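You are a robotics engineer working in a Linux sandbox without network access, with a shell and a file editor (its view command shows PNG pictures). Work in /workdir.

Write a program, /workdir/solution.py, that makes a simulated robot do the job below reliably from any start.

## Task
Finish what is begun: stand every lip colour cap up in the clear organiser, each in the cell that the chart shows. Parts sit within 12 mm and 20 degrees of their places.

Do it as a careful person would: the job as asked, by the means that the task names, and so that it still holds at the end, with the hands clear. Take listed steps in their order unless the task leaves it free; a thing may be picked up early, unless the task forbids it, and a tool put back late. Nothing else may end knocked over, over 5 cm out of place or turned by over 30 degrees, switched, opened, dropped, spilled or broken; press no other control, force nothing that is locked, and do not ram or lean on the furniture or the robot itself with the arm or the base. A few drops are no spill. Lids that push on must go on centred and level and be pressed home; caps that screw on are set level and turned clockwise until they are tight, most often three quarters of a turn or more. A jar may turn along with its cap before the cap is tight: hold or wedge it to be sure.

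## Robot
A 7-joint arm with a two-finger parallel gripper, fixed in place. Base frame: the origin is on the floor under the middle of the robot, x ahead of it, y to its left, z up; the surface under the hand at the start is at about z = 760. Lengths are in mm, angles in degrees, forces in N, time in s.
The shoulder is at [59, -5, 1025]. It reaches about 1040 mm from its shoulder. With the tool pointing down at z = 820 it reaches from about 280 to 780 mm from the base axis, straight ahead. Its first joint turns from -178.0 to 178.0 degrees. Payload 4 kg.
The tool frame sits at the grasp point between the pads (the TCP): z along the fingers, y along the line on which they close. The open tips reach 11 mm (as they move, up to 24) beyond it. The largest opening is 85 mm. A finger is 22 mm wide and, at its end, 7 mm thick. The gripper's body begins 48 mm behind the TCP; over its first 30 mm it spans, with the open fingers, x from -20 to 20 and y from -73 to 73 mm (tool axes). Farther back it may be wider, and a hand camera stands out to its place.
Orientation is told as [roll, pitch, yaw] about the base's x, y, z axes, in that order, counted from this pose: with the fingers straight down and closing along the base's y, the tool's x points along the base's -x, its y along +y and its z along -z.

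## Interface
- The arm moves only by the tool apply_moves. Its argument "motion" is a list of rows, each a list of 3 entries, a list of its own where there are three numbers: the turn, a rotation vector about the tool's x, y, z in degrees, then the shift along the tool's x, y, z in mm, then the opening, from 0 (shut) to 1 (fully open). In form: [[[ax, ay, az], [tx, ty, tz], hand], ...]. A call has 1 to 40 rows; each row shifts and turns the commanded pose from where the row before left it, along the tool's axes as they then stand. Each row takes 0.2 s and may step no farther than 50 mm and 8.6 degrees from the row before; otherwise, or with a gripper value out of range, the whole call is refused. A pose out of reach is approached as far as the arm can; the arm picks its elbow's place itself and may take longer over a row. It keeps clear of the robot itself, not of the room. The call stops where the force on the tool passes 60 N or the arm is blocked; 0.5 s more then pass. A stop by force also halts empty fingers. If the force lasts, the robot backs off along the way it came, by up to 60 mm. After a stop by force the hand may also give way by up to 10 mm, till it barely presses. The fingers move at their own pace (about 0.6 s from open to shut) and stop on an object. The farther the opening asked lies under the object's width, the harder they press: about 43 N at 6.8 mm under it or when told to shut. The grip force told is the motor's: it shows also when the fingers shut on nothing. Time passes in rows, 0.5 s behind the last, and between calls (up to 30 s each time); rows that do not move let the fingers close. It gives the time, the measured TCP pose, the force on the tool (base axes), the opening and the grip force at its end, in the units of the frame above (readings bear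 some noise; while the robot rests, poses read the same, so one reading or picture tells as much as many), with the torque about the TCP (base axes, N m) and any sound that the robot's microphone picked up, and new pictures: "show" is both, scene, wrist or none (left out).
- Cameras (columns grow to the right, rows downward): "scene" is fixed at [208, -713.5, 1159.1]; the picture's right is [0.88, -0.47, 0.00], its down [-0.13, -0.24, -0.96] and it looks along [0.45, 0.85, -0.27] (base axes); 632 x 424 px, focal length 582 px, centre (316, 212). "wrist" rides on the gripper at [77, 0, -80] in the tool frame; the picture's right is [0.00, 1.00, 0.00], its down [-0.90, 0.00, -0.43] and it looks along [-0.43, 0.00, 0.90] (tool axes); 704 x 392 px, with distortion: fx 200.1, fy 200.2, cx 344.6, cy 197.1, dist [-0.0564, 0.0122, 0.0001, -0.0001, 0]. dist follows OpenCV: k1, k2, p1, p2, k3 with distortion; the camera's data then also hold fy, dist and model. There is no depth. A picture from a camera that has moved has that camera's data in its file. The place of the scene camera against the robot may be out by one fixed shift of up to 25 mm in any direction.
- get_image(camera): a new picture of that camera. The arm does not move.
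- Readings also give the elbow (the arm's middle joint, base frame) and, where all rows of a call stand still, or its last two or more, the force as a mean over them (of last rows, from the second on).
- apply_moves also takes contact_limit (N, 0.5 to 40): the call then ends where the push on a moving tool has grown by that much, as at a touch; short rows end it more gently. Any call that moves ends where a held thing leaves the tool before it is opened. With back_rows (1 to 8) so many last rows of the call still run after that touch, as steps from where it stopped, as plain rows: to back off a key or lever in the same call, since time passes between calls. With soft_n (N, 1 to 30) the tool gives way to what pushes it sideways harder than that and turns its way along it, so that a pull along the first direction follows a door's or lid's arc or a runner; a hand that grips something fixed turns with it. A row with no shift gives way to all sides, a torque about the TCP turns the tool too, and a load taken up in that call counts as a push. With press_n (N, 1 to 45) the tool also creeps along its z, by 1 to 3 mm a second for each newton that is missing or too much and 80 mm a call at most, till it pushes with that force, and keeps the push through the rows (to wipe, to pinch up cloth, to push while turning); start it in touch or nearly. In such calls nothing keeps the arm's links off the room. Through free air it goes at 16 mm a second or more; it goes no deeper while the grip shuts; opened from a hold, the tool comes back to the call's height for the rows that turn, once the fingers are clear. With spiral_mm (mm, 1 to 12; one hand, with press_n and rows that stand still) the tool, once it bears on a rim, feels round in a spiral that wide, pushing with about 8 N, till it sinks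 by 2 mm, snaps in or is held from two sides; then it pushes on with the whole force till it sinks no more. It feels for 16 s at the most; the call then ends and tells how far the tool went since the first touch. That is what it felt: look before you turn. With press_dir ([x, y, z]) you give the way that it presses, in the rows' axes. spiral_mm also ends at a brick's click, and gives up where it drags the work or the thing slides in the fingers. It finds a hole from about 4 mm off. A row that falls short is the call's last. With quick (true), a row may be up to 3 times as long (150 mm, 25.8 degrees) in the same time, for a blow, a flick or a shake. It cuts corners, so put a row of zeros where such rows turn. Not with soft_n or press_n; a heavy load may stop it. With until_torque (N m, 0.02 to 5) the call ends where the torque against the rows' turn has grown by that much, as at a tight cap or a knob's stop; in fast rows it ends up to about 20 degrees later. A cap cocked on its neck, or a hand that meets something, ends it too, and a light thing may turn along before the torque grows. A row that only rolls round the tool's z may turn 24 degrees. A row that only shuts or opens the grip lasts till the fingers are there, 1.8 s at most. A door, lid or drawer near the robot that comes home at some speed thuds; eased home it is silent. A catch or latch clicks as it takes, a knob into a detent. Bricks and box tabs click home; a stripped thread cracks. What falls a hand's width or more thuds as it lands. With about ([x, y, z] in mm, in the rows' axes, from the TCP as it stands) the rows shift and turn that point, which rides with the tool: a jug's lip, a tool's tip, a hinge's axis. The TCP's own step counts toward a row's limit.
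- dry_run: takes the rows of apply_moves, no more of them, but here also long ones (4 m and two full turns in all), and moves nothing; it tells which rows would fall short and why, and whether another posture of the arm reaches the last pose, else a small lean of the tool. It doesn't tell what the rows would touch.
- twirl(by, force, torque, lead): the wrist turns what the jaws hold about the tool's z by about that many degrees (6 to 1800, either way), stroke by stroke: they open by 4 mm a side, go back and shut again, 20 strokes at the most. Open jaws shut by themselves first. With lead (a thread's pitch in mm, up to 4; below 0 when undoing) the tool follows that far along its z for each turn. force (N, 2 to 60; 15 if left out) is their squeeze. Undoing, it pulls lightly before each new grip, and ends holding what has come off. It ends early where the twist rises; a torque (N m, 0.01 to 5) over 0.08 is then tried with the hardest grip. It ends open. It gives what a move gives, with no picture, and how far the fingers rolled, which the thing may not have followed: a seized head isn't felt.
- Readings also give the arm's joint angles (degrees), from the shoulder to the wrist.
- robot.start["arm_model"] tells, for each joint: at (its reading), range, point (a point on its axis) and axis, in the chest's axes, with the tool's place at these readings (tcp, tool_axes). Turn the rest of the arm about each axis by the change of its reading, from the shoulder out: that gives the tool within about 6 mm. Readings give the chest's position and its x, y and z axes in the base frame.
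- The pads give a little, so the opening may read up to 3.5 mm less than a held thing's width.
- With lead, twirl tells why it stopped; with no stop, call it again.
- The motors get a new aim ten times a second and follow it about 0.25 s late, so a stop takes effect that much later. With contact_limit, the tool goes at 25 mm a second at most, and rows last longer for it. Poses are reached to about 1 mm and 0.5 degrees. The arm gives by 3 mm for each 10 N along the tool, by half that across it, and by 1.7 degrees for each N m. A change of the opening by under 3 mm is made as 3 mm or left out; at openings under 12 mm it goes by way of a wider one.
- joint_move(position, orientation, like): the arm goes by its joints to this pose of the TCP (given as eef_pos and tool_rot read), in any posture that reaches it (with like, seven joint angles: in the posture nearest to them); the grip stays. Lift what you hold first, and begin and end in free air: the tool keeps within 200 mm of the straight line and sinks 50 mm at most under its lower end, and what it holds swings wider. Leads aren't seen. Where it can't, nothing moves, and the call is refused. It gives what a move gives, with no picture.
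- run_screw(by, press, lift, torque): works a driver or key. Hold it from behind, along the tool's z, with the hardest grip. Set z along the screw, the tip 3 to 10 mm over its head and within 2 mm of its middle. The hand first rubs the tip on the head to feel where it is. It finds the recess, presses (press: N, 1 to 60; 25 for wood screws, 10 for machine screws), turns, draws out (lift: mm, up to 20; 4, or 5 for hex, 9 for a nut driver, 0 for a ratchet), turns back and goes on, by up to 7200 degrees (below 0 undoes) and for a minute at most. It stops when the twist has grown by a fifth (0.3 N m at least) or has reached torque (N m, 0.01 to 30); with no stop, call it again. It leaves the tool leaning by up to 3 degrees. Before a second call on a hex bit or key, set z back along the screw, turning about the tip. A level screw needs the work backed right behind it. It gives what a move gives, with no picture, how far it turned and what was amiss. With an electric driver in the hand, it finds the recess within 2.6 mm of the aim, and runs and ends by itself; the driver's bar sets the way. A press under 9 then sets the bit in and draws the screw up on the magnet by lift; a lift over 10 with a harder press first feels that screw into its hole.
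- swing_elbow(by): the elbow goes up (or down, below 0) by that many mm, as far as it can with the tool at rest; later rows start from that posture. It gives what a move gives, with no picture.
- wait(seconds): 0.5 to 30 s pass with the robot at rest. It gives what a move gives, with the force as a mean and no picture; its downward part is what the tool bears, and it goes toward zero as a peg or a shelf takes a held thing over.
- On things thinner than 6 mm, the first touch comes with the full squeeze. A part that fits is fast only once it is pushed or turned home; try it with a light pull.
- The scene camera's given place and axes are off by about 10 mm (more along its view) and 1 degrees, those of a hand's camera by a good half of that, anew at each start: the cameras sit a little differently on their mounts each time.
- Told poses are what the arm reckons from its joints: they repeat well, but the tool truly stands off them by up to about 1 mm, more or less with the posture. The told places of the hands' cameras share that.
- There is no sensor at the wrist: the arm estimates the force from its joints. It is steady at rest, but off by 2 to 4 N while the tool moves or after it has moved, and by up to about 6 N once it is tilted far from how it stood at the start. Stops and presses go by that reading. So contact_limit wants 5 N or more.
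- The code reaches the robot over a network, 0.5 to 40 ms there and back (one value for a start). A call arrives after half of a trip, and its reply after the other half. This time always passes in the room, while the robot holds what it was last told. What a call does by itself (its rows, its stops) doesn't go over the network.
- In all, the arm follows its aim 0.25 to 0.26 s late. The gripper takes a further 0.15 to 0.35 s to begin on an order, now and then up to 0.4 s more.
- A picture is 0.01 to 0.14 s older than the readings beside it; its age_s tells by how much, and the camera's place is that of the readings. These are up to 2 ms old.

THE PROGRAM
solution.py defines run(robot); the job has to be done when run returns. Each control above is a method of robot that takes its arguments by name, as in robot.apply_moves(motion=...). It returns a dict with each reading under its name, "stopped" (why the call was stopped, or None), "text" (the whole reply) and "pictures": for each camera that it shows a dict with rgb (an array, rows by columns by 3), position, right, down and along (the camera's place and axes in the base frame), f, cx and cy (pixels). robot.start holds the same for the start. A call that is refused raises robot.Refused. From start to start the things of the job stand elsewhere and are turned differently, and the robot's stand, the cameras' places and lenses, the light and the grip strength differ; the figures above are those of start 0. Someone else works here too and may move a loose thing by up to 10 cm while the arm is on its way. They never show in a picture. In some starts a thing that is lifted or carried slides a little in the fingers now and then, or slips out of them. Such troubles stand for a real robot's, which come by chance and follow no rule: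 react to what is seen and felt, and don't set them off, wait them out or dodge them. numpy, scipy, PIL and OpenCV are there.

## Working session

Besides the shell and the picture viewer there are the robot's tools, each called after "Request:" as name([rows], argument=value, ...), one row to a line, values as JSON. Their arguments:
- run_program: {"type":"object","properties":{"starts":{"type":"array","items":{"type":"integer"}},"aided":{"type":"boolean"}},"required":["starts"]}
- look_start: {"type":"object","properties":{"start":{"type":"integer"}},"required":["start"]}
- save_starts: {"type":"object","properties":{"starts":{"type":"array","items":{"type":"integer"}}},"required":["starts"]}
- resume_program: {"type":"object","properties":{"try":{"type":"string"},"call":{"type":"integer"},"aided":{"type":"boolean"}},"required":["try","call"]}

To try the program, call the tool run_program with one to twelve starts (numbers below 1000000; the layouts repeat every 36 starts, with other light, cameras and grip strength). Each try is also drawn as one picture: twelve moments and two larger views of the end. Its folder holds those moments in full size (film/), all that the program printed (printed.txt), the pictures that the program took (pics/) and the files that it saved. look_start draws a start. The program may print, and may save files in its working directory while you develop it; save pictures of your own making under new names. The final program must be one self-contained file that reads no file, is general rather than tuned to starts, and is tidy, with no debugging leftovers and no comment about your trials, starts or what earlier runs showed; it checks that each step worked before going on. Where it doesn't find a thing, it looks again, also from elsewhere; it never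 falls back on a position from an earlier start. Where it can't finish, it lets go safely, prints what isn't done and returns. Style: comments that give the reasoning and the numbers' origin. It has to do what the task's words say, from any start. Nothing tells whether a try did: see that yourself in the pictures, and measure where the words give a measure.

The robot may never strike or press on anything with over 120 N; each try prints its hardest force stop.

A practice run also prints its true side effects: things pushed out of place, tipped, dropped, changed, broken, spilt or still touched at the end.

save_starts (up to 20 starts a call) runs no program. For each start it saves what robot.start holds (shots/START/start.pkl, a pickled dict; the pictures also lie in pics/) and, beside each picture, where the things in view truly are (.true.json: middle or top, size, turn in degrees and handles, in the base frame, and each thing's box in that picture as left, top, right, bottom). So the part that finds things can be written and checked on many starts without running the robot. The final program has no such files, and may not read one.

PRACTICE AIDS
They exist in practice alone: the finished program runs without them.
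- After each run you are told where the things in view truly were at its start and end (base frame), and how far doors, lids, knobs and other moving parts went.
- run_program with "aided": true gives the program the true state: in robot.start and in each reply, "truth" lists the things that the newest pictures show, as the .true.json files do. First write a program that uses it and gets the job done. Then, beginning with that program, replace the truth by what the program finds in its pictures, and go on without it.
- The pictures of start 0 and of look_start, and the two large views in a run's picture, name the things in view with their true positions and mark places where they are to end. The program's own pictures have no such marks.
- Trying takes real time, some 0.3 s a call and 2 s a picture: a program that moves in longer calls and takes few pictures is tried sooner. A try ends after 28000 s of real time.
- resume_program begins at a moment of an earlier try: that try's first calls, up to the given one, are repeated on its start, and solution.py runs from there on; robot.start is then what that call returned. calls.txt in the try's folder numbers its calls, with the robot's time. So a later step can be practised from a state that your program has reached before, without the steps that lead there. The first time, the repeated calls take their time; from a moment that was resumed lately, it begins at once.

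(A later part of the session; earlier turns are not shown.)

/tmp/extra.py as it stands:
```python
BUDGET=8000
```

```bash
cd /workdir; cat src/i_ways.py src/j_hand.py; cat src/b_geometry.py
```

```text
# ---------------------------------------------------------------- finding a way

RISES, PULLS = (0, 25, 50, 85, 120, 160, 200, 250), (0, 30, -40, 70, 130)       # up, and toward the robot


class Route:
    """Ways to a target: straight slides up from the things, a swing by the joints, and straight slides down.
    They are as low as is safe, so that a tube that slips out does not fall far."""

    def __init__(self, scene, arm, opening, held, target):
        self.scene, self.arm, self.target = scene, arm, target
        fingers = np.concatenate(finger_parts(round(opening)))[::3]
        self.body = np.concatenate([fingers, HAND_BODY] + ([held.surface()] if held else []))
        # A held tube may turn between the pads, by some 50 degrees, and must still pass the organiser.
        pads = (tip_reach(opening) - 8) * UP
        levers = held.surface()[::3] - pads if held else np.zeros((0, 3))
        self.drooped = pads + np.concatenate(levers @ turn("y", [-50, -25, 25, 50]))
        # Room from the filled cells, the furniture and the table. A swing's path is known to about 10 mm, and two
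        # lying tubes, one on the other, are 38 mm high.
        self.wanted, self.least = np.array([26, 14, 50 if held else 65]), np.array([12, 2, 38])

    def room(self, poses, droop=True):
        points = np.concatenate([pose.to_base(self.body) for pose in poses])
        close = np.concatenate([points[self.scene.from_organiser(points) < 130],
                                *(pose.to_base(self.drooped) for pose in poses if droop)])
        return np.array([self.scene.from_cells(close).min(initial=30), self.scene.from_furniture(points).min(),
                         points[:, 2].min() - TABLE])

    def penalty(self, room):
        """What too little room in a swing is worth, in mm of detour."""
        return np.maximum(self.wanted - room, 0) @ [30, 9, 15] if (room >= self.least).all() else math.inf

    def swing_room(self, first, last):
        path = np.linspace(first, last, 3 + int(abs(last - first).max() / 2.5))
        return self.room([self.arm.forward(joints)[0] for joints in path])

    def swing_stops(self, first, last):
        """The postures between these two that make the swing safe: none, or one with the shoulder and the elbow
        raised. None if there is no such swing."""
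        raised = [(first + last) / 2 - [0, shoulder, 0, elbow, 0, 0, 0]
                  for shoulder, elbow in sorted(itertools.product((0, 15, 30), (0, 20, 40, 60)), key=sum)[1:]]
        for stops in [[]] + [[via] for via in raised if via[3] > 22]:       # the elbow must not go straight
            path = [first, *stops, last]
            if all(self.penalty(self.swing_room(a, b)) < math.inf for a, b in zip(path, path[1:])):
                return stops
        return None

    def can_slide(self, start, end):
        """Slides are true to 1 mm, so they may pass closer. Nothing overhangs, so upright ones are always free."""
        if math.dist(start.at[:2], end.at[:2]) < 0.1 and start.near(end, math.inf, 0.1):
            return True
        return (self.room(start.steps_to(end, 8, 3), droop=False) >= [4, min(3, self.room([start])[1] - 1), 25]).all()

    def exits(self, pose):
        """(length, room at the end, poses) of the slides from this pose to places that a swing may start from."""
        ways, inward = [(0, [pose])], -level(bearing(pose.at))
        for rise, pull in list(itertools.product(RISES, PULLS))[1:]:
            if stop := self.arm.within_reach(pose.moved(rise * UP + pull * inward)):
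                by = sorted(ways[1:], key=lambda way: math.dist(way[1][-1].at, stop.at))[:2]
                if way := next((way for _, way in ways[:1] + by if self.can_slide(way[-1], stop)), None):
                    leans = not stop.near(pose, math.inf, 1)
                    ways.append((rise + 0.6 * abs(pull) + 10 * len(way) + 40 * leans, way + [stop]))
        return [(length, room, way) for length, way in ways if ((room := self.room(way[-1:])) >= self.least).all()]

    def arrivals(self):
        return self.exits(self.target)

    def plan(self, here, joints):
        """(poses up, the swing's last joint angles, poses down from there) of the best way; None if there is none."""
        pairs = [(self.penalty(np.minimum(up[1], down[1])), up[0] + down[0], up[2], down[2])
                 for up, down in itertools.product(self.exits(here), self.arrivals)]
        best, best_cost, postures = None, math.inf, {id(here): joints}
        for least_penalty, detour, up, down in sorted(pairs, key=lambda pair: pair[0] + pair[1]):
            if least_penalty + detour >= best_cost:
                break
            if id(up[-1]) not in postures:
                postures[id(up[-1])] = self.arm.follow(joints, up[-1])
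            first = postures[id(up[-1])]
            if last := self.arm.posture(down[-1], first):
                cost = self.penalty(self.swing_room(first, last[0])) + detour
                if cost < best_cost:
                    best, best_cost = (up[1:], last[0], down[::-1]), cost
        return best
# ---------------------------------------------------------------- moving

class Mishap(Exception):
    """Things are not as they were thought to be: a tube has gone, slipped out or is in the way."""


class Hand:
    """The arm's controls, and what the gripper holds."""

    def __init__(self, robot):
        self.robot, self.reply = robot, robot.start
        self.arm = Arm(robot.start)
        self.mount = NOMINAL_MOUNT
        self.order = 85.0       # the opening last asked for
        self.held = None        # the tube between the fingers, in the tool frame
        self.origin = None      # a pose at which it lies on the table

    @property
    def pose(self):
        return Pose.read(self.reply)

    @property
    def joints(self):
        return np.array(self.reply["joint angles"])

    @property
    def opening(self):
        return self.reply["grip_width"]

    def view(self):
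        """The picture that came with the last move."""
        return View(self.reply["pictures"]["wrist"], self.pose, self.opening, self.mount, self.held)

    def take_reply(self, reply):
        """Keep the readings, and notice a lost tube: the pads give by 3.5 mm at most."""
        self.reply = reply
        if self.held and self.opening < self.held.kind.width - 4.5:
            name, self.held = self.held.kind.name, None
            raise Mishap(f"{name} slipped out of the fingers")

    @property
    def stopped_in_vain(self):
        """The robot also stops, one call late, for a tube that is already known to be out of the fingers."""
        return "left the tool" in (self.reply["stopped"] or "") and not self.held

    def slide(self, *stages, step=45.0, **options):
        """Go in straight lines through poses; a number among them sets the opening. Only a move with a
        contact_limit may be stopped on its way."""
        rows, pose = [], self.pose
        for stage in stages:
            if isinstance(stage, Pose):
                for after in pose.steps_to(stage, step, 7):
                    twist = Rotation.from_matrix(pose.axes.T @ after.axes).as_rotvec(degrees=True)
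                    rows.append([twist.tolist(), pose.to_own(after.at).tolist(), self.order / 85])
                    pose = after
            else:
                self.order = float(stage)
            rows.append([[0, 0, 0], [0, 0, 0], self.order / 85])        # the arm lags by a row, and would cut corners
        for first in range(0, len(rows), 40):
            self.take_reply(self.robot.apply_moves(motion=rows[first:first + 40], **options))
            if self.reply["stopped"]:
                if self.stopped_in_vain:
                    self.slide(*stages, step=step, **options)
                elif "contact_limit" not in options:
                    raise Mishap("the arm was stopped on its way")
                return

    def swing(self, pose, joints, longest=75.0):
        """Go by the joints. The robot promises its path only to 200 mm and may refuse a long one, so the way is
        cut into legs along the straight line between the two postures."""
        first = self.joints
        legs = math.ceil(np.linalg.norm(joints - first) / longest + 1e-6)
        for leg, via in enumerate(np.linspace(first, joints, legs + 1)[1:], 1):
            stop = pose if leg == legs else self.arm.forward(via)[0]
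            orientation = Rotation.from_matrix(stop.axes @ FINGERS_DOWN).as_euler("xyz", degrees=True)
            try:
                self.take_reply(self.robot.joint_move(position=stop.at.tolist(), orientation=orientation.tolist(),
                                                      like=via.tolist()))
            except self.robot.Refused:
                if longest < 20:
                    raise Mishap("the arm finds no way") from None
                self.swing(stop, via, np.linalg.norm(via - self.joints) / 1.9)
            if self.stopped_in_vain:
                self.swing(stop, via)
            if self.reply["stopped"]:
                raise Mishap("the arm was stopped on its way")

    def approach(self, scene, target):
        """Go, clear of everything, to where slides lead on to the target, and return their stages."""
        narrow = [38] if self.opening > 42 else []      # the open hand is 146 mm wide
        route = Route(scene, self.arm, 38 if narrow else self.opening, self.held, target)
        if self.pose.near(target, 70, 30) and route.can_slide(self.pose, target):
            return [*narrow, target]
        for _ in range(3):
            if not (way := route.plan(self.pose, self.joints)):
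                break
            up, joints, down = way
            self.slide(*narrow, *up)
            # In slides the arm places its elbow as it likes, so the swing is checked anew.
            if (stops := route.swing_stops(self.joints, joints)) is not None:
                for via in stops:
                    self.swing(self.arm.forward(via)[0], via)
                self.swing(down[0], joints)
                return down[1:] or down
        raise Mishap("the arm finds no way")

    def travel(self, scene, target, *further, **options):
        """Go to the target and slide on through further stages."""
        self.slide(*self.approach(scene, target), *further, **options)
# ---------------------------------------------------------------- poses and the arm

FINGERS_DOWN = np.diag([-1.0, 1.0, -1.0])       # the tool's axes at roll, pitch, yaw = 0
UPPER_ARM, FOREARM, WRIST_TO_TCP = 420.8, 314.4, 309.5      # distances between the points of the arm's model
JOINT_LIMITS = np.array([175, 126, 175, 145, 175, 117, 175])


def turn(axis, degrees):
    """Rotation matrix (or a stack of them) about 'x', 'y' or 'z'."""
    angle = np.radians(degrees)
    i = "xyz".index(axis)
    j, k = (i + 1) % 3, (i + 2) % 3
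    matrix = np.zeros(np.shape(angle) + (3, 3))
    matrix[..., i, i] = 1
    matrix[..., j, j] = matrix[..., k, k] = np.cos(angle)
    matrix[..., k, j] = np.sin(angle)
    matrix[..., j, k] = -np.sin(angle)
    return matrix


def level(heading):
    """Horizontal unit vector with this heading."""
    return turn("z", heading)[..., 0]


def bearing(vector):
    return math.degrees(math.atan2(vector[1], vector[0]))


def wrap(angle):
    return (angle + 180) % 360 - 180


def unit(vector):
    return vector / np.linalg.norm(vector, axis=-1, keepdims=True)


def attitude(yaw, pitch=0.0, roll=0.0):
    """Tool axes: at yaw 0 the camera is on the robot's side, pitch > 0 swings the fingers toward the camera's
    side, and roll leans the hand about the level line between the pads."""
    return turn("z", yaw) @ turn("x", roll) @ turn("y", pitch) @ FINGERS_DOWN


@dataclass
class Pose:
    at: np.ndarray
    axes: np.ndarray

    @staticmethod
    def read(reply):
        axes = Rotation.from_euler("xyz", reply["tool_rot"], degrees=True).as_matrix() @ FINGERS_DOWN
        return Pose(np.array(reply["eef_pos"], float), axes)

    def to_base(self, points):
        return points @ self.axes.T + self.at

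    def to_own(self, points):
        return (points - self.at) @ self.axes

    def moved(self, shift):
        return Pose(self.at + shift, self.axes)

    def steps_to(self, other, distance, degrees):
        """Evenly spaced poses on the straight way to the other one, at most this far apart, without the first."""
        twist = Rotation.from_matrix(self.axes.T @ other.axes).as_rotvec(degrees=True)
        count = math.ceil(max(math.dist(self.at, other.at) / distance, np.linalg.norm(twist) / degrees, 0.1))
        return [Pose(self.at + part * (other.at - self.at),
                     self.axes @ Rotation.from_rotvec(part * twist, degrees=True).as_matrix())
                for part in np.arange(1, count + 1) / count]

    def near(self, other, distance, degrees):
        cosine = ((self.axes * other.axes).sum() - 1) / 2
        return math.dist(self.at, other.at) < distance and cosine > math.cos(math.radians(degrees))


class Arm:
    """Shoulder, elbow and wrist as ideal ball, hinge and ball. That is true to about 2 degrees: enough to choose
    a posture, which the robot then solves exactly."""

    def __init__(self, start):
        points = np.array(start["arm_model"]["point"])
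        self.shoulder = np.array(start["chest position"]) + [points[0, 0], points[0, 1], points[1, 2]]

    def forward(self, joints):
        """The tool's pose, the elbow and the wrist at these joint angles."""
        upper = turn("z", joints[0]) @ turn("y", joints[1])
        lower = upper @ turn("z", -joints[2]) @ turn("y", joints[3])
        tool = lower @ turn("z", -joints[4]) @ turn("y", joints[5]) @ turn("z", 180 - joints[6])
        elbow = self.shoulder + UPPER_ARM * upper[:, 2]
        wrist = elbow + FOREARM * lower[:, 2]
        return Pose(wrist + WRIST_TO_TCP * tool[:, 2], tool), elbow, wrist

    def posture(self, pose, near=None):
        """(joint angles, awkwardness) of the plainest elbow-up posture at this pose; None where there is none
        that leaves the joints 6 degrees of play."""
        reach = pose.at - WRIST_TO_TCP * pose.axes[:, 2] - self.shoulder
        span = np.linalg.norm(reach)
        if not 260 < span < 722:        # the elbow bends from 142 down to 22 degrees
            return None
        along = reach / span
        top = unit(UP - along * along[2])
        swivel = np.arange(-40, 41, 4.0)
        out = np.outer(np.cos(np.radians(swivel)), top) + np.outer(np.sin(np.radians(swivel)), np.cross(along, top))
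        ahead = (UPPER_ARM ** 2 - FOREARM ** 2 + span ** 2) / (2 * span)
        elbow = ahead * along + math.sqrt(UPPER_ARM ** 2 - ahead ** 2) * out
        side = np.where(elbow[:, :2] @ reach[:2] < 0, -1, 1)        # the upper arm may lean backward
        j1 = np.degrees(np.arctan2(side * elbow[:, 1], side * elbow[:, 0]))
        j2 = side * np.degrees(np.arccos(elbow[:, 2] / UPPER_ARM))
        upper = turn("z", j1) @ turn("y", j2)
        forearm = np.einsum("nji,nj->ni", upper, (reach - elbow) / FOREARM)
        j3 = -np.degrees(np.arctan2(forearm[:, 1], forearm[:, 0]))
        j4 = np.degrees(np.arccos(forearm[:, 2]))
        rest = (upper @ turn("z", -j3) @ turn("y", j4)).transpose(0, 2, 1) @ pose.axes
        options = []
        for flip in (1, -1):
            j5 = -np.degrees(np.arctan2(flip * rest[:, 1, 2], flip * rest[:, 0, 2]))
            j6 = flip * np.degrees(np.arccos(np.clip(rest[:, 2, 2], -1, 1)))
            j7 = wrap(180 - np.degrees(np.arctan2(flip * rest[:, 2, 1], -flip * rest[:, 2, 0])))
            options.append(np.stack([j1, j2, j3, j4, j5, j6, j7], axis=1))
        options = np.concatenate(options)
        play = (JOINT_LIMITS - abs(options))[:, [0, 1, 2, 4, 5, 6]].min(axis=1)
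        cost = (np.tile(swivel, 2) / 25) ** 2 + (options[:, 4] / 90) ** 2 + (np.maximum(0, 25 - play) / 12) ** 2
        cost[play < 6] = np.inf
        travel = 0 if near is None else abs(options - near).max(axis=1) / 150
        best = np.argmin(cost + travel)
        return (options[best], cost[best]) if np.isfinite(cost[best]) else None

    def follow(self, joints, pose):
        """The posture at this pose that is nearest to these joint angles: about where a slide takes the arm."""

        def misfit(angles):
            there = self.forward(angles)[0]
            return np.r_[there.at - pose.at, 200 * (there.axes - pose.axes).ravel(), 0.2 * (angles - joints)]

        return least_squares(misfit, joints, bounds=(-JOINT_LIMITS - 5, JOINT_LIMITS + 5), ftol=0.01).x

    def within_reach(self, pose):
        """The pose, if need be with the hand leaning back toward the shoulder; None if even that is too far."""
        for lean in (0, 10, 20, 30):
            tilt = Rotation.from_rotvec(lean * level(bearing(pose.at) - 90), degrees=True).as_matrix()
            if self.posture(leaning := Pose(pose.at, tilt @ pose.axes)):
                return leaning
        return None
```

```bash
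cd /workdir; cat dev/lib.py; cat dev/resx.py; cat dev/build.py; ls dev; grep -n "free_spot -> None" -c runs/026*/trace.txt
```

```text
import glob,pickle,time,json,os,sys
_src=''.join(open(f).read()+'\n\n' for f in sorted(glob.glob('/workdir/src/[a-z]_*.py')))
open('/tmp/all_src.py','w').write(_src); exec(compile(_src,'/tmp/all_src.py','exec'),globals())
np.set_printoptions(suppress=True,precision=2,linewidth=200)
SURVEYS=sorted(glob.glob('/workdir/runs/01[01]_*')); OLD=sorted(glob.glob('/workdir/runs/00[45]_*'))
MOUNTS=pickle.load(open('/workdir/dev/mounts.pkl','rb'))
def load(d,name='log.pkl'):
    L=pickle.load(open(d+'/'+name,'rb'))
    V=[View(r['pictures']['wrist'],Pose.read(r),r['grip_width'],NOMINAL_MOUNT) for r in L[1:] if 'wrist' in r['pictures']]
    V=[v for v in V if v.opening>80 and v.tool.axes[2,2]<-.9 and v.tool.at[2]<1010]
    m=Pose(*MOUNTS[d]) if d in MOUNTS else calibrate_mount(V)
    for v in V: v.mount_at(m)
    return V,m,L
def truth(d):
    L=pickle.load(open(d+'/log.pkl','rb'))
    if 'truth' in L[0]: return {t['name']:t for t in L[0]['truth']}
    s=int(d.split('start')[1])%36; th={}
    for c in('scene','wrist'):
        for t in json.load(open(f'/workdir/shots/{s}/pics/000_{c}.true.json'))['things']: th[t['name']]=t
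    return th
def save(im,f='/tmp/a.png'): cv2.imwrite(f,np.clip(im,0,255).astype(np.uint8)[...,::-1] if im.ndim==3 else np.clip(im,0,255).astype(np.uint8))
def tile(ims,cols):
    h=max(i.shape[0] for i in ims);w=max(i.shape[1] for i in ims)
    ims=[np.pad(i,((0,h-i.shape[0]+2),(0,w-i.shape[1]+2))+((0,0),)*(i.ndim-2)) for i in ims]; ims+= [ims[0]*0]*(-len(ims)%cols)
    return np.vstack([np.hstack(ims[i:i+cols]) for i in range(0,len(ims),cols)])
def untone(t):
    L,a,b=np.moveaxis(t,-1,0); g=L-(a-b)/3
    return np.exp(np.stack([g+a,g,g-b],-1))*1.25-.25
NAMES={'black lipstick':'black lipstick','pale pink lemon-print lip gloss':'pale pink, lemon','lilac-cap lip gloss':'lilac cap, no lemon','peach lemon-print lip gloss':'peach, lemon','square pink lipstick':'square pink lipstick','gold-cap lip gloss':'brown, gold cap','crusted cream lip oil':'cream, crusted','silver-cap lip gloss':'red, silver cap','purple lip cream':'all purple','coral and pink lip tint':'coral and pink','flower-cap lip gloss':'flowers on the cap','red-striped lip tint':'red stripes','crusted white lip tint':'slim white, crusted','clear pink lip gloss':'long, all pink','short pink black-cap lip gloss':'short, black cap','long red black-cap lip gloss':'long, black cap','frosted-cap lip tint':'dark red, grey cap'}
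def true_tubes(th):
    o={}
    for k,t in th.items():
        if k in NAMES:
            u=level(t['yaw']+90); o[NAMES[k]]=(np.array(t['centre'])-u*t['size'][2]/2,t['yaw']+90)
    return o
KN={k.name:k for k in KINDS}
def scenes():
    F={**pickle.load(open('/workdir/dev/found0.pkl','rb')),**pickle.load(open('/workdir/dev/found1.pkl','rb'))}
    return {d:(Scene(Pose(*f['org']),{k:Scene.upright(k) for k in BEGUN},{KN[n]:Tube(KN[n],a,b) for n,a,b in f['tubes']},f['furn']),Arm(f['start']),f['tones'].astype(np.float32)) for d,f in sorted(F.items())}
def unp(x):
    if isinstance(x,tuple) and x and x[0]=='T': return Tube(KN[x[1]],x[2],x[3])
    if isinstance(x,tuple) and x and x[0]=='P': return Pose(x[1],x[2])
    return [unp(y) for y in x] if isinstance(x,list) else x
class Run:
    def __init__(s,d):
        s.d=d if d.startswith('/') else '/workdir/runs/'+d; s.log,ev=pickle.load(open(s.d+'/log.pkl','rb')); s.ev=[(i,n,unp(a),unp(r)) for i,n,a,r in ev]
        s.mount=next(unp(r['belief']['mount']) for r in s.log if 'belief' in r); s.pics=[i for i,r in enumerate(s.log) if i and 'wrist' in r['pictures']]
    def view(s,i):
        r=s.log[i]; p=r['pictures']['wrist']; return View({**p,'rgb':cv2.imdecode(p['rgb'],1)},Pose.read(r),r['grip_width'],s.mount,s.held(i) if 'belief' in r else None)
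    def scene(s,i):
        b=s.log[i]['belief']; return Scene(unp(b['org']),{t.kind:t for t in unp(b['standing'])},{t.kind:t for t in unp(b['lying'])},None)
    def held(s,i): return unp(s.log[i]['belief']['held'])
    def truth(s,i): return {NAMES.get(t['name'],t['name']):t for t in s.log[i].get('truth',[])}
    def true_lying(s,i): return {KN[n]:Tube(KN[n],f,level(h)) for n,(f,h) in true_tubes({t['name']:t for t in s.log[i].get('truth',[]) if t['tilt']>85 and t['centre'][2]<773}).items()}
def crop(v,at,Z=3,size=340,tubes=(),flip=False):
    c0=v.project(at); M=np.float32([[Z,0,-Z*c0[0]+size/2],[0,Z,-Z*c0[1]+size/2]])
    im=cv2.warpAffine(v.rgb*150/np.percentile(v.grey,70),M,(size,size),flags=cv2.INTER_CUBIC).clip(0,255).astype(np.uint8)
    for t,col in tubes:
        px=v.project(t.surface())*Z+M[:,2]; cv2.polylines(im,[cv2.convexHull((px*8).round().astype(np.int32))],True,col,1,cv2.LINE_AA,3)
    return im[::-1,::-1].copy() if flip else im
def label(im,t): cv2.putText(im,str(t),(3,13),0,.45,(255,255,0),1,cv2.LINE_AA); return im
def full_scene(R,i):
    S=R.scene(i); S0=Scene(S.organiser,{k:Scene.upright(k) for k in BEGUN},{},None); S0.map_table([R.view(j) for j in R.pics[:7]]); S.furniture=S0.furniture; return S
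# extra.py for resuming: python dev/resx.py run call [call of the organiser's belief] [budget]
exec(open('/workdir/dev/lib.py').read())
R=Run(sys.argv[1]); i=int(sys.argv[2]); S=R.scene(i); O=R.scene(int(sys.argv[3]) if len(sys.argv)>3 else i).organiser
open('/tmp/extra.py','w').write(f'''BUDGET={sys.argv[4] if len(sys.argv)>4 else 7000}
_init=Job.__init__
def _init2(s,r):
    _init(s,r); K=[k for k in KINDS if k.name in {[k.name for k in S.standing]}]; s.done.update(K)
    s.hand.mount=Pose(np.array({R.mount.at.tolist()}),np.array({R.mount.axes.tolist()}))
    s.scene=Scene(Pose(np.array({O.at.tolist()}),np.array({O.axes.tolist()})),{{k:Scene.upright(k) for k in K}},{{}},np.full(MAP_SHAPE,100,np.float32))
Job.__init__=_init2
''')
print(R.log[i]['eef_pos'],R.log[i]['grip_width'],R.log[i]['belief']['ctx'],len(S.standing),O.at)
import glob,sys
src='\n\n'.join(open(f).read() for f in sorted(glob.glob('/workdir/src/[a-z]_*.py')))
if len(sys.argv)>1 and sys.argv[1]=='final': open('/workdir/solution.py','w').write(src)
else:
    extra=open(sys.argv[1]).read() if len(sys.argv)>1 else ''
    open('/workdir/solution.py','w').write(src+'\n'+extra+"\nTRACED=[n for n in 'fit_lying fit_organiser carrying_grip standing_grip shoving_start free_spot seating turned_in_hand has_rival'.split() if n in globals()]\n"+open('/workdir/dev/harness.py').read())
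ba.py
build.py
cache.py
calls.py
corr.pkl
droop.py
e_tubes.tpl
evalfind.py
evalsurvey.py
exp_base.py
fake.py
fing.pkl
fing.py
forces.py
found0.pkl
found1.pkl
geo.py
gone.py
harness.py
jumps.py
kinds.pkl
learn.py
lib.py
mk.py
mounts.pkl
org.pkl
orgfit.py
picks.py
pr.sh
resx.py
simjob.py
sub.py
survey_main.py
takes.py
th19.pkl
tr.sh
turned.py
upstats.py
ways.py
runs/026_start199/trace.txt:0
runs/026_start200/trace.txt:0
runs/026_start207/trace.txt:0
runs/026_start208/trace.txt:0
runs/026_start209/trace.txt:0
runs/026_start210/trace.txt:0
runs/026_start211/trace.txt:0
runs/026_start212/trace.txt:0
runs/026_start213/trace.txt:0
runs/026_start214/trace.txt:0
runs/026_start215/trace.txt:0
runs/026_start216/trace.txt:40
```

```bash
cd /workdir; ls runs/026_start199/pics | tail -8; cat dev/harness.py; grep -n "free_spot" runs/026_start216/trace.txt | cut -c1-120 | sed -n '14,32p'
```

```text
195_wrist.json
195_wrist.png
196_wrist.json
196_wrist.png
197_wrist.json
197_wrist.png
198_wrist.json
198_wrist.png
import pickle,time,traceback
np.set_printoptions(suppress=True,precision=1,linewidth=250)
_T=open('trace.txt','a'); _LOG=[]; _EV=[]; _t0=time.time()
def trace(*a): print(*a,file=_T,flush=True)
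def _s(x):
    if isinstance(x,Tube): return f'<{x.kind.name} {x.middle} h{bearing(x.axis):.1f} z{x.axis[2]:.2f}>'
    if isinstance(x,Kind): return x.name
    if isinstance(x,Pose): return f'P{x.at}{Rotation.from_matrix(x.axes@FINGERS_DOWN).as_euler("xyz",degrees=True)}'
    if isinstance(x,Grip): return f'G({_s(x.pose)} w{x.opening:.1f} room{x.room:.1f} cost{x.cost:.1f})'
    if isinstance(x,(tuple,list)): return '('+', '.join(_s(y) for y in x[:6])+')'
    if isinstance(x,(float,np.floating)): return '%.2f'%x
    if isinstance(x,(int,bool,str,np.bool_)) or x is None: return str(x)
    if isinstance(x,np.ndarray) and x.size<8: return str(x)
    return '.'
def _p(x):
    if isinstance(x,Tube): return ('T',x.kind.name,x.foot,x.axis)
    if isinstance(x,Pose): return ('P',x.at,x.axes)
    if isinstance(x,(tuple,list)): return [_p(y) for y in x]
    if isinstance(x,dict): return [_p(y) for y in x.values()]
    return x if isinstance(x,(int,float,str,np.floating)) else None
class _Proxy:
    def __init__(s,r): s._r=r; s.start=r.start; s.Refused=r.Refused; s._rec(r.start,'start',{})
    def _rec(s,r,n,kw):
        c=dict(r); c.pop('text',0); c['pictures']={k:{**p,'rgb':cv2.imencode('.jpg',p['rgb'],[cv2.IMWRITE_JPEG_QUALITY,96,cv2.IMWRITE_JPEG_SAMPLING_FACTOR,cv2.IMWRITE_JPEG_SAMPLING_FACTOR_444])[1]} for k,p in (r.get('pictures') or {}).items()}
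        j=_JOB[0] if _JOB else None
        if j and j.scene: c['belief']=dict(held=_p(j.hand.held),org=_p(j.scene.organiser),lying=_p(j.scene.lying),standing=_p(j.scene.standing),mount=_p(j.hand.mount),ctx=list(_CTX))
        c['call']=(n,kw); _LOG.append(c)
        trace('   #%d'%(len(_LOG)-1),n[:5],'w%.0f c%.0f'%(time.time()-_t0,r['clock']),r['eef_pos'],r['tool_rot'],'F',r['wrist_force'],'g',r['grip_width'],r['gripper_force'],'J',np.array(r['joint angles']).round().astype(int),'PIC' if c['pictures'] else '',('STOP '+r['stopped'][:110]) if r.get('stopped') else '',[ (k,r[k]) for k in r if 'sound' in k or 'heard' in k] or '')
        return r
    def __getattr__(s,n):
        if time.time()-_t0>BUDGET or len(_LOG)>1500: raise _Over()
        f=getattr(s._r,n); return lambda **kw: s._rec(f(**kw),n,kw)
class _Over(BaseException): pass
BUDGET=globals().get('BUDGET',5000)
_JOB=[]; _CTX=[]
def _wrap(f,name,pre):
    def g(*a,**k):
        if name.startswith('Job') and not _JOB: _JOB.append(a[0])
        if pre: trace('>'*(1+len(_CTX)),name,' '.join(x for x in map(_s,a) if x!='.'))
        elif any(c in('Job.survey','free_spot','has_rival','Scene.locate') for c in _CTX) and name in('fit_lying','standing_grip','fit_organiser'): return f(*a,**k)
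        _CTX.append(name); t=time.process_time()
        try: r=f(*a,**k)
        finally: _CTX.pop()
        if r is not None or not pre: trace(' '*(1+len(_CTX)),name,'->',_s(r),'%.1fs'%(time.process_time()-t))
        _EV.append((len(_LOG)-1,name,_p(a),_p(r)))
        return r
    return g
for _n in [n for n in vars(Job) if not n.startswith('_') and n not in('work','attempt','next_kind','next_step','blocked','has_turned','relocate','heeds')]: setattr(Job,_n,_wrap(getattr(Job,_n),'Job.'+_n,True))
for _n in ('locate','find_upright'): setattr(Scene,_n,_wrap(getattr(Scene,_n),'Scene.'+_n,False))
Route.plan=_wrap(Route.plan,'Route.plan',False)
for _n in TRACED: globals()[_n]=_wrap(globals()[_n],_n,False)
_run=run; _print=print
def print(*a,**k):
    if 'file' not in k: trace('PRINT',*a)
    _print(*a,**k)
def run(robot):
    global _t0
    _t0=time.time()
    if 'KNOWN' in globals(): BEGUN.extend(k for k in KINDS if k.name in KNOWN)
    try: _run(_Proxy(robot))
    except _Over: print('DEV BUDGET OVER')
    except BaseException: trace(traceback.format_exc()); raise
    finally: pickle.dump((_LOG,_EV),open('log.pkl','wb'))
951:   free_spot -> P[ 706.7 -181.7  785.6][  0.4  -0.1 165.6] 0.2s
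1053:   free_spot -> P[ 680.2 -160.   785.3][  0.2   0.  166.8] 0.2s
1116:   free_spot -> P[ 685.4 -161.4  785.3][ -0.3  -0.2 166.8] 0.2s
1192:   free_spot -> P[ 649.7 -156.5  789.9][-10.2  12.  164.6] 0.3s
1257:   free_spot -> P[ 624.9 -146.1  787.6][ -0.1  24.7 -13.2] 0.2s
1364:   free_spot -> None 0.3s
1387:   free_spot -> None 0.3s
1410:   free_spot -> None 0.3s
1430:   free_spot -> None 0.3s
1450:   free_spot -> None 0.3s
1470:   free_spot -> None 0.3s
1490:   free_spot -> None 0.2s
1510:   free_spot -> None 0.2s
1530:   free_spot -> None 0.2s
1550:   free_spot -> None 0.2s
1573:   free_spot -> None 0.2s
1593:   free_spot -> None 0.2s
1613:   free_spot -> None 0.2s
1633:   free_spot -> None 0.2s
```

```bash
cd /workdir; cat src/e_tubes.py | sed -n '60,441p'
```

```text
@dataclass
class Tube:
    kind: Kind
    foot: np.ndarray        # the middle of its lower end
    axis: np.ndarray        # unit vector from the foot to the cap

    def at(self, distance):
        return self.foot + np.multiply.outer(distance, self.axis)

    @property
    def top(self):
        return self.at(self.kind.length)

    @property
    def middle(self):
        return self.at(self.kind.length / 2)

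    @property
    def lean(self):
        return math.degrees(math.acos(min(1, self.axis[2])))

    def seen_from(self, pose):
        """The tube in the base frame, if it is given in the frame of this pose."""
        return Tube(self.kind, pose.to_base(self.foot), pose.axes @ self.axis)

    def relative_to(self, pose):
        return Tube(self.kind, pose.to_own(self.foot), self.axis @ pose.axes)

    def sides(self):
        """Two unit vectors across the tube; the first is level, or along y for a standing one."""
        side = unit(np.cross(UP, self.axis) if abs(self.axis[2]) < 0.7 else np.cross(self.axis, level(0)))
        return side, np.cross(self.axis, side)

    def surface(self, start=0.0):
        """Points on its flank, from this far over the foot to the top."""
        side, over = self.sides()
        ring = level(np.arange(0, 360, 45))[:, :2]
        ring = self.kind.radius * (ring.round() if self.kind.square else ring) @ [side, over]
        return (self.at(np.linspace(start, self.kind.length, 12))[:, None] + ring).reshape(-1, 3)

    def distance(self, points):
        """Signed distance of points from the tube's surface."""
        offset = points - self.middle
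        side, over = (abs(offset @ vector) for vector in self.sides())
        radial = (np.maximum(side, over) if self.kind.square else np.hypot(side, over)) - self.kind.radius
        axial = abs(offset @ self.axis) - self.kind.length / 2
        return np.minimum(np.maximum(radial, axial), 0) + np.hypot(np.maximum(radial, 0), np.maximum(axial, 0))


def nearest(tubes, points, distance=Tube.distance):
    """Distance of each point from the nearest of the tubes; anything over 30 mm counts as 30."""
    flat = points.reshape(-1, 3)
    result = np.full(len(flat), 30.0)
    for tube in tubes:
        close = np.flatnonzero((abs(flat - tube.middle) < abs(tube.axis) * tube.kind.length / 2 + 42).all(axis=1))
        if len(close):
            result[close] = np.minimum(result[close], distance(tube, flat[close]))
    return result.reshape(points.shape[:-1])


def lying(kind, x, y, heading):
    """The tube on the table with its middle at x, y and its cap toward the heading."""
    axis = level(heading)
    return Tube(kind, np.array([x, y, TABLE + kind.radius]) - axis * kind.length / 2, axis)


TONE_SPREAD = np.array([0.11, 0.035, 0.035])      # how far a tube's tones scatter between pictures
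OUTLINE_WEIGHT = 0.35       # makes a clear outline, about 1.5 strong, count half as much as perfect colours


def likeness(differences):
    """1 for equal tones, falling toward 0; a print or a glint costs no more than any other mismatch."""
    return 1 / (1 + ((differences / TONE_SPREAD) ** 2).sum(axis=-1) / 6)


def look_along(view, kind, feet, axes, visible):
    """What a picture shows where the tube would be, for many guessed poses. Returns the tones and the visibility
    of three groups of spots: across each station (out, in, three in the middle, in, out), at each end (in, out)
    and on each end face (two near its rim, where the black lipstick's ends differ)."""
    to_camera = view.camera.at - feet
    along = (to_camera * axes).sum(axis=1, keepdims=True)
    facing = unit(to_camera - along * axes)
    side = np.cross(axes, facing)
    half = np.full((len(feet), 1), kind.radius)
    if kind.square:
        half = half * np.where(abs(axes[:, 2:]) < 0.1, abs(facing[:, 2:]) + abs(side[:, 2:]), 1)
    step = max(0.9, 1.1 * np.linalg.norm(to_camera[0]) / view.focal[0])       # a little over a pixel
    lateral = half * [-1, -1, -0.45, 0, 0.45, 1, 1] + step * np.array([-1, 1, 0, 0, 0, -1, 1])
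    rise = kind.radius * np.array([0, 0, 0.89, 1, 0.89, 0, 0])
    section = lateral[..., None] * side[:, None] + rise[:, None] * facing[:, None]
    body = (feet[:, None] + kind.stations[:, None] * axes[:, None])[:, :, None] + section[:, None]
    centres = feet[:, None] + np.array([[0], [kind.length]]) * axes[:, None]
    outward = np.array([[-1], [1]]) * axes[:, None]
    shown = (unit(view.camera.at - centres) * outward).sum(axis=-1)       # > 0 where the end face is in sight
    # The outline of an end is its far rim where the face shows, else its near rim.
    rims = centres - 0.85 * kind.radius * np.sign(shown)[..., None] * facing[:, None]
    stride = (step / np.sqrt(1.01 - shown ** 2))[..., None] * outward
    ends = np.stack([rims - stride, rims + stride], axis=2)
    faces = centres[:, :, None] + np.array([[-0.7], [0.7]]) * kind.radius * side[:, None, None]
    pixels = [view.project(points) for points in (body, ends, faces)]
    tones = [sample(view.tones, spots) for spots in pixels]
    seen = [sample(visible, spots) for spots in pixels]
    seen[2] = seen[2] * np.clip((shown - 0.25) * 4, 0, 1)[..., None]
    return tones, seen


def evidence(view, kind, feet, axes, visible):
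    """How well each guessed pose explains the picture: summed colour likeness and summed outline strength, each
    followed by the weight of its spots that are in sight."""
    (body, ends, faces), (body_seen, ends_seen, faces_seen) = look_along(view, kind, feet, axes, visible)
    seen = body_seen[:, :, 2:5].min(axis=2)
    differences = body[:, :, 2:5].mean(axis=2) - kind.tones
    # Shade darkens a tube as a whole, so most of the common difference in lightness is forgiven.
    shade = (np.clip(differences[..., 0], -0.25, 0.25) * seen).sum(axis=1) / (seen.sum(axis=1) + 1e-6)
    differences[..., 0] -= 0.7 * shade[:, None]
    colour = (likeness(differences) * seen).sum(axis=1)
    colour += (likeness((faces - kind.faces[:, None]) / 2) * faces_seen).sum(axis=(1, 2))

    def contrast(a, b):
        return np.log1p(np.linalg.norm((a - b) * [1, 1.5, 1.5], axis=-1) / 0.12)

    # An edge whose inner side is unlike the tube's middle is rather a neighbour's, beyond a dark gap.
    outer, inner, middle = body[:, :, [0, 6]], body[:, :, [1, 5]], body[:, :, [2, 4]]
    sides = (contrast(outer, inner) - 0.5 * contrast(inner, middle) + 0.3) * body_seen[:, :, [0, 6]]
    caps = contrast(ends[:, :, 0], ends[:, :, 1]) * ends_seen.min(axis=2)
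    outline = sides.mean(axis=2).sum(axis=1) + 4 * caps.sum(axis=1)
    outline_seen = np.maximum(body_seen[:, :, [0, 6]].mean(axis=2).sum(axis=1), 4 * ends_seen.min(axis=2).sum(axis=1))
    return colour, seen.sum(axis=1) + faces_seen.sum(axis=(1, 2)), outline, outline_seen


def rate(sights, kind, feet, axes):
    """Mean colour likeness, mean outline strength and the share in sight, over several (view, visible) pairs."""
    colour, weight, outline, edges = sum(np.array(evidence(view, kind, feet, axes, mask)) for view, mask in sights)
    return colour / (weight + 2), outline / (np.maximum(weight, edges) + 2), weight / len(kind.stations)


class Match(NamedTuple):
    """A fitted tube with its rating."""
    tube: Tube
    colour: float
    outline: float
    share: float

    @property
    def score(self):
        return self.colour + OUTLINE_WEIGHT * self.outline


def fit(sights, kind, poses, guesses, steps, rounds=3, pull=0.0):
    """Pattern search from the best of the guesses, which poses() turns into feet and axes: try every combination of
    one step down, none or up, and halve the steps when none wins. Straying from zero costs pull for each unit."""

    def best_of(guesses):
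        colour, outline, _ = rate(sights, kind, *poses(guesses))
        return (colour + OUTLINE_WEIGHT * outline - pull * np.linalg.norm(guesses, axis=1)).argmax()

    guesses = np.array(list(guesses), float)
    best, steps = guesses[best_of(guesses)], np.array(steps, float)
    pattern = np.array(list(itertools.product((0, -1, 1), repeat=len(best))))
    for _ in range(4 * rounds):
        winner = best_of(best + pattern * steps)
        best = best + pattern[winner] * steps
        if winner == 0:
            steps, rounds = steps / 2, rounds - 1
        if rounds == 0:
            break
    feet, axes = poses(best[None])
    return Match(Tube(kind, feet[0], axes[0]), *(value[0] for value in rate(sights, kind, feet, axes)))


def fit_lying(sights, tube, reach=0.0, rounds=3):
    """The lying tube's best pose within about reach of this one."""
    kind, heading, side = tube.kind, bearing(tube.axis), tube.sides()[0]

    def poses(guesses):     # along, across, turn
        axes = level(heading + guesses[:, 2])
        return tube.middle + guesses[:, :1] * tube.axis + guesses[:, 1:2] * side - axes * kind.length / 2, axes

    count = int(reach / 1.5)
    shifts = 1.5 * np.arange(-count, count + 1)
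    guesses = itertools.product(shifts[count % 2::2], shifts, (-6, -3, 0, 3, 6) if count else (0,))
    return fit(sights, kind, poses, guesses, (1.6, 1.2, 1.6), rounds)


def either_way(sights, tube, reach=0.0):
    """The better fit of the lying tube as it is and end for end."""
    return max((fit_lying(sights, guess, reach) for guess in (tube, Tube(tube.kind, tube.top, -tube.axis))),
               key=lambda match: match.score)


def fit_upright(sights, tube):
    """The best pose of a tube that stands in a cell, or leans in it as far as the walls allow."""

    def poses(guesses):     # lean toward x and toward y, about a point 12 mm up, and a shift of the whole
        axes = unit(np.c_[np.tan(np.radians(guesses[:, :2])), np.ones(len(guesses))])
        return tube.at(12) - 12 * axes + np.clip(guesses[:, 2:], -4, 4) @ np.eye(3)[:2], axes

    leans = np.arange(-24, 25, 4) * min(1, (24 - tube.kind.width) / 10)
    return fit(sights, tube.kind, poses, itertools.product(leans, leans, [0], [0]), (2, 2, 1.5, 1.5), 2, pull=0.004)


def has_rival(sights, tube, kinds):
    """Whether the lying tube is better explained as another of these kinds, or end for end."""
    own = fit_lying(sights, tube)
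    rivals = [fit_lying(sights, lying(kind, *tube.middle[:2], bearing(tube.axis) + flip), reach=3)
              for kind in kinds for flip in (0, 180) if abs(kind.length - tube.kind.length) < 15
              and (flip or kind is not tube.kind)]
    return any(rival.score > own.score + 0.02 and math.dist(rival.tube.middle, tube.middle) < 7 for rival in rivals)


def turned_in_hand(view):
    """If the tube that is held by its cap has plainly turned between the pads, its new pose in the tool frame.
    The cap's first 30 mm lie in the fingers' deep shade, and are left out."""
    tube, length, side = view.held.seen_from(view.tool), view.held.kind.length, view.tool.axes[:, 1]
    sights = [(view, view.past_hand([view.held.surface(length - 30)]))]

    def poses(guesses):     # droop and skew
        droop, skew = np.tan(np.radians(guesses)).T
        axes = unit(tube.axis + np.outer(droop, np.cross(side, tube.axis)) + np.outer(skew, side))
        return tube.at(length - 8) - (length - 8) * axes, axes

    unmoved = fit(sights, tube.kind, poses, [(0, 0)], (0, 0), rounds=1)
    if unmoved.score < 0.5:     # it rates 0.6 or more if it is there, so it has drooped out of sight behind its cap
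        return fit(sights, tube.kind, poses, [(-45, 0)], (0, 0), rounds=1).tube.relative_to(view.tool)
    best = fit(sights, tube.kind, poses, itertools.product(range(-39, 40, 3), range(-14, 15, 2)), (1.5, 1), pull=0.004)
    # Clear shells and edges behind the tube draw the fit aside by up to 7 mm at the foot.
    if math.dist(best.tube.foot, tube.foot) > 8 or best.score > unmoved.score + 0.45:
        return best.tube.relative_to(view.tool)
    return None


def best_sights(sights, tube, count):
    """The nearest few of the (view, visible) pairs that show most of the tube."""
    spots = tube.at(np.linspace(0, tube.kind.length, 10))

    def badness(sight):
        view, visible = sight
        hidden = 1 - sample(visible, view.project(spots)).mean()
        return np.linalg.norm(view.camera.at - tube.middle) * (1 + 2 * hidden)

    return sorted(sights, key=badness)[:count]


# ---------------------------------------------------------------- finding the lip colours on the table

MAP_CORNER, MAP_CELL, MAP_SHAPE = np.array([156.0, -480.0]), 1.5, (556, 760)       # x to 990, y to 660


def map_points(height):
    cells = np.stack(np.indices(MAP_SHAPE), axis=-1)
    return np.concatenate([MAP_CORNER + MAP_CELL * cells, np.full(MAP_SHAPE + (1,), height)], axis=-1)


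def map_pixels(points):
    return ((points[..., :2] - MAP_CORNER) / MAP_CELL)[..., ::-1]


def mosaic(sights):
    """Tones from above at the height of a lying tube: in each cell the median of the three nearest pictures, so
    that what stands higher, and thus elsewhere in each picture, fades."""
    points = map_points(TABLE + 10)
    tones, distances = [], []
    for view, visible in sights:
        pixels = view.project(points)
        tones.append(sample(view.tones, pixels))
        distances.append(np.linalg.norm(points - view.camera.at, axis=-1) + 1e4 * (sample(visible, pixels) < 0.99))
    order = np.argsort(distances, axis=0)[:3]
    distances = np.take_along_axis(np.array(distances), order, axis=0)
    tones = np.take_along_axis(np.array(tones), order[..., None], axis=0)
    tones = np.where((distances > 1.6 * distances[0])[..., None], tones[0], tones)
    return np.median(tones, axis=0) * (distances[0] < 1e4)[..., None]


def opened(mask, width, least_area):
    """The map without its parts that are narrower than width (mm) or smaller than least_area (square mm)."""
    size = 2 * round(width / MAP_CELL / 2) + 1
    disc = cv2.getStructuringElement(cv2.MORPH_ELLIPSE, (size, size))
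    mask = cv2.morphologyEx(mask.astype(np.uint8), cv2.MORPH_OPEN, disc)
    _, labels, stats, _ = cv2.connectedComponentsWithStats(mask)
    return (mask > 0) & (stats[labels, cv2.CC_STAT_AREA] * MAP_CELL ** 2 > least_area)


def bare_table(tones):
    """Where the mosaic is plain and has the table's grey."""
    smooth = cv2.GaussianBlur(tones, (0, 0), 1.2)
    plain = np.hypot(*np.gradient(smooth[..., 0])) < 0.012
    return plain & (abs(smooth) < [0.3, 0.025, 0.025]).all(axis=-1) & tones.any(axis=-1)


def handicaps(bare, by_organiser):
    """Map of what a tube's score loses for its place. The chart's prints and the table's edge can look like tubes,
    so whatever is not table and is larger than any heap (160 by 200 mm) is doubtful up to 10 mm outside it."""
    open_table = opened(bare, 6, 4000) | by_organiser       # larger than any blank patch of the chart
    size = round(160 / MAP_CELL), round(200 / MAP_CELL)
    padded = np.pad(~open_table, 100, constant_values=True).astype(np.uint8)
    large = cv2.morphologyEx(padded, cv2.MORPH_OPEN, np.ones(size, np.uint8))[100:-100, 100:-100]
    doubtful = distance_transform_edt(large == 0) * MAP_CELL < 10
    void = distance_transform_edt(~open_table) * MAP_CELL > 70      # half of the widest heap
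    return np.where(void, 1, 0.25 * doubtful).astype(np.float32)


def guesses_for(kinds, tones, handicap, count):
    """For each kind the most promising lying poses, from a sweep of its colours over the mosaic."""
    tones = cv2.GaussianBlur(tones, (0, 0), 1.0)
    slopes = np.stack(np.gradient(tones * np.float32([1, 1.5, 1.5]), axis=(0, 1)), axis=-1)
    busy = cv2.blur(np.linalg.norm(slopes, axis=(2, 3)), (9, 9)) > 0.022
    busy &= handicap < 1
    busy[1::2] = busy[:, 1::2] = busy[:45] = busy[-45:] = busy[:, :45] = busy[:, -45:] = False
    cells = np.flatnonzero(busy)
    stations = np.arange(-60, 61, 3.0)
    spans = np.array([abs(stations) < kind.length / 2 - 1.5 for kind in kinds] * 2, np.float32)
    spans /= spans.sum(axis=1, keepdims=True)
    wanted = np.array([[np.interp(sign * stations + kind.length / 2, kind.stations, tone) for tone in kind.tones.T]
                       for sign in (1, -1) for kind in kinds], np.float32).transpose(0, 2, 1) / TONE_SPREAD
    weighted = (wanted * spans[..., None]).reshape(len(spans), -1).T.astype(np.float32)
    scaled = (tones / TONE_SPREAD).astype(np.float32).reshape(-1, 3)
    best = np.full((len(cells), len(kinds)), -np.inf)
    best_heading = np.zeros(best.shape)
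    for heading in range(0, 180, 5):
        axis, side = level(heading)[:2], level(heading + 90)[:2]

        def line(offset):
            steps = ((stations[:, None] * axis + offset * side) / MAP_CELL).round().astype(int)
            return cells[:, None] + steps @ [MAP_SHAPE[1], 1]

        found = scaled[line(0)]
        misfit = (found ** 2).sum(axis=2) @ spans.T + ((wanted ** 2).sum(axis=2) * spans).sum(axis=1)
        misfit -= 2 * found.reshape(len(cells), -1) @ weighted
        edges = np.log1p(np.linalg.norm(slopes @ side.astype(np.float32), axis=2) / 0.04).ravel()
        outline = np.minimum(edges[line(-7.5)] @ spans.T, edges[line(7.5)] @ spans.T)
        scores = 1 / (1 + misfit / 6) + OUTLINE_WEIGHT * outline - handicap.ravel()[cells, None]
        for flip, score in zip((0, 180), np.split(scores, 2, axis=1)):
            best_heading[score > best] = heading + flip
            best = np.maximum(best, score)
    places = map_points(0).reshape(-1, 3)[cells, :2]
    guesses = []
    for kind, score, headings in zip(kinds, best.T, best_heading.T):
        for _ in range(count):
            i = score.argmax()
            guesses.append(lying(kind, *places[i], headings[i]))
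            score[np.linalg.norm(places - places[i], axis=1) < 12] = -np.inf
    return guesses


def find_on_end(sights, kind, places):
    """The best match for a tube that stands on the table, on either end, near one of the places (x, y)."""
    matches = []
    for way in (1, -1):
        def poses(guesses, way=way):
            heights = np.full(len(guesses), TABLE + (way < 0) * kind.length)
            return np.c_[guesses, heights], np.outer(np.full(len(guesses), way), UP)

        colour, outline, share = rate(sights, kind, *poses(places))
        for place in places[np.argsort(-(colour + OUTLINE_WEIGHT * outline) * np.minimum(share, 2))[:10]]:
            near = best_sights(sights, Tube(kind, np.r_[place, TABLE], UP), 3)
            matches.append(fit(near, kind, poses, [place], (2, 2)))
    return max(matches, key=lambda match: match.score * min(match.share, 2))


def find_tubes(sights, tones, handicap, kinds):
    """The set of lying tubes, one of each kind at most and none in another, that explains the pictures best."""
    options, worths = [], []
    for guess in guesses_for(kinds, tones, handicap, 6) if kinds else ():
        near = best_sights(sights, guess, 3)
        tube, colour, outline, share = fit_lying(near, guess, rounds=1)
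        if colour > 0.5:
            tube, colour, outline, share = either_way(near, tube)
        # A print on the chart can pass for a tube in one picture, but not in three from different places.
        worth = colour + OUTLINE_WEIGHT * min(outline, 0.9) - 0.75 - 0.2 * max(0, 2.6 - share)
        worth -= sample(handicap, map_pixels(tube.surface())).mean()
        if worth > 0:
            options.append(tube)
            worths.append(worth * tube.kind.length)
    if not options:
        return []
    cores = np.array([tube.at(np.linspace(6, tube.kind.length - 6, 15)) for tube in options])
    clash = np.array([tube.distance(cores).min(axis=1) < 1 for tube in options])
    clash |= np.array([[a.kind is b.kind for a in options] for b in options])
    pairs = np.eye(len(options))[np.argwhere(np.triu(clash | clash.T, 1))].sum(axis=1)
    chosen = milp(-np.array(worths), integrality=1, bounds=(0, 1), constraints=(pairs, 0, 1) if len(pairs) else None).x
    return [either_way(best_sights(sights, tube, 4), tube, 4.5).tube
            for tube in itertools.compress(options, chosen > 0.5)]
```

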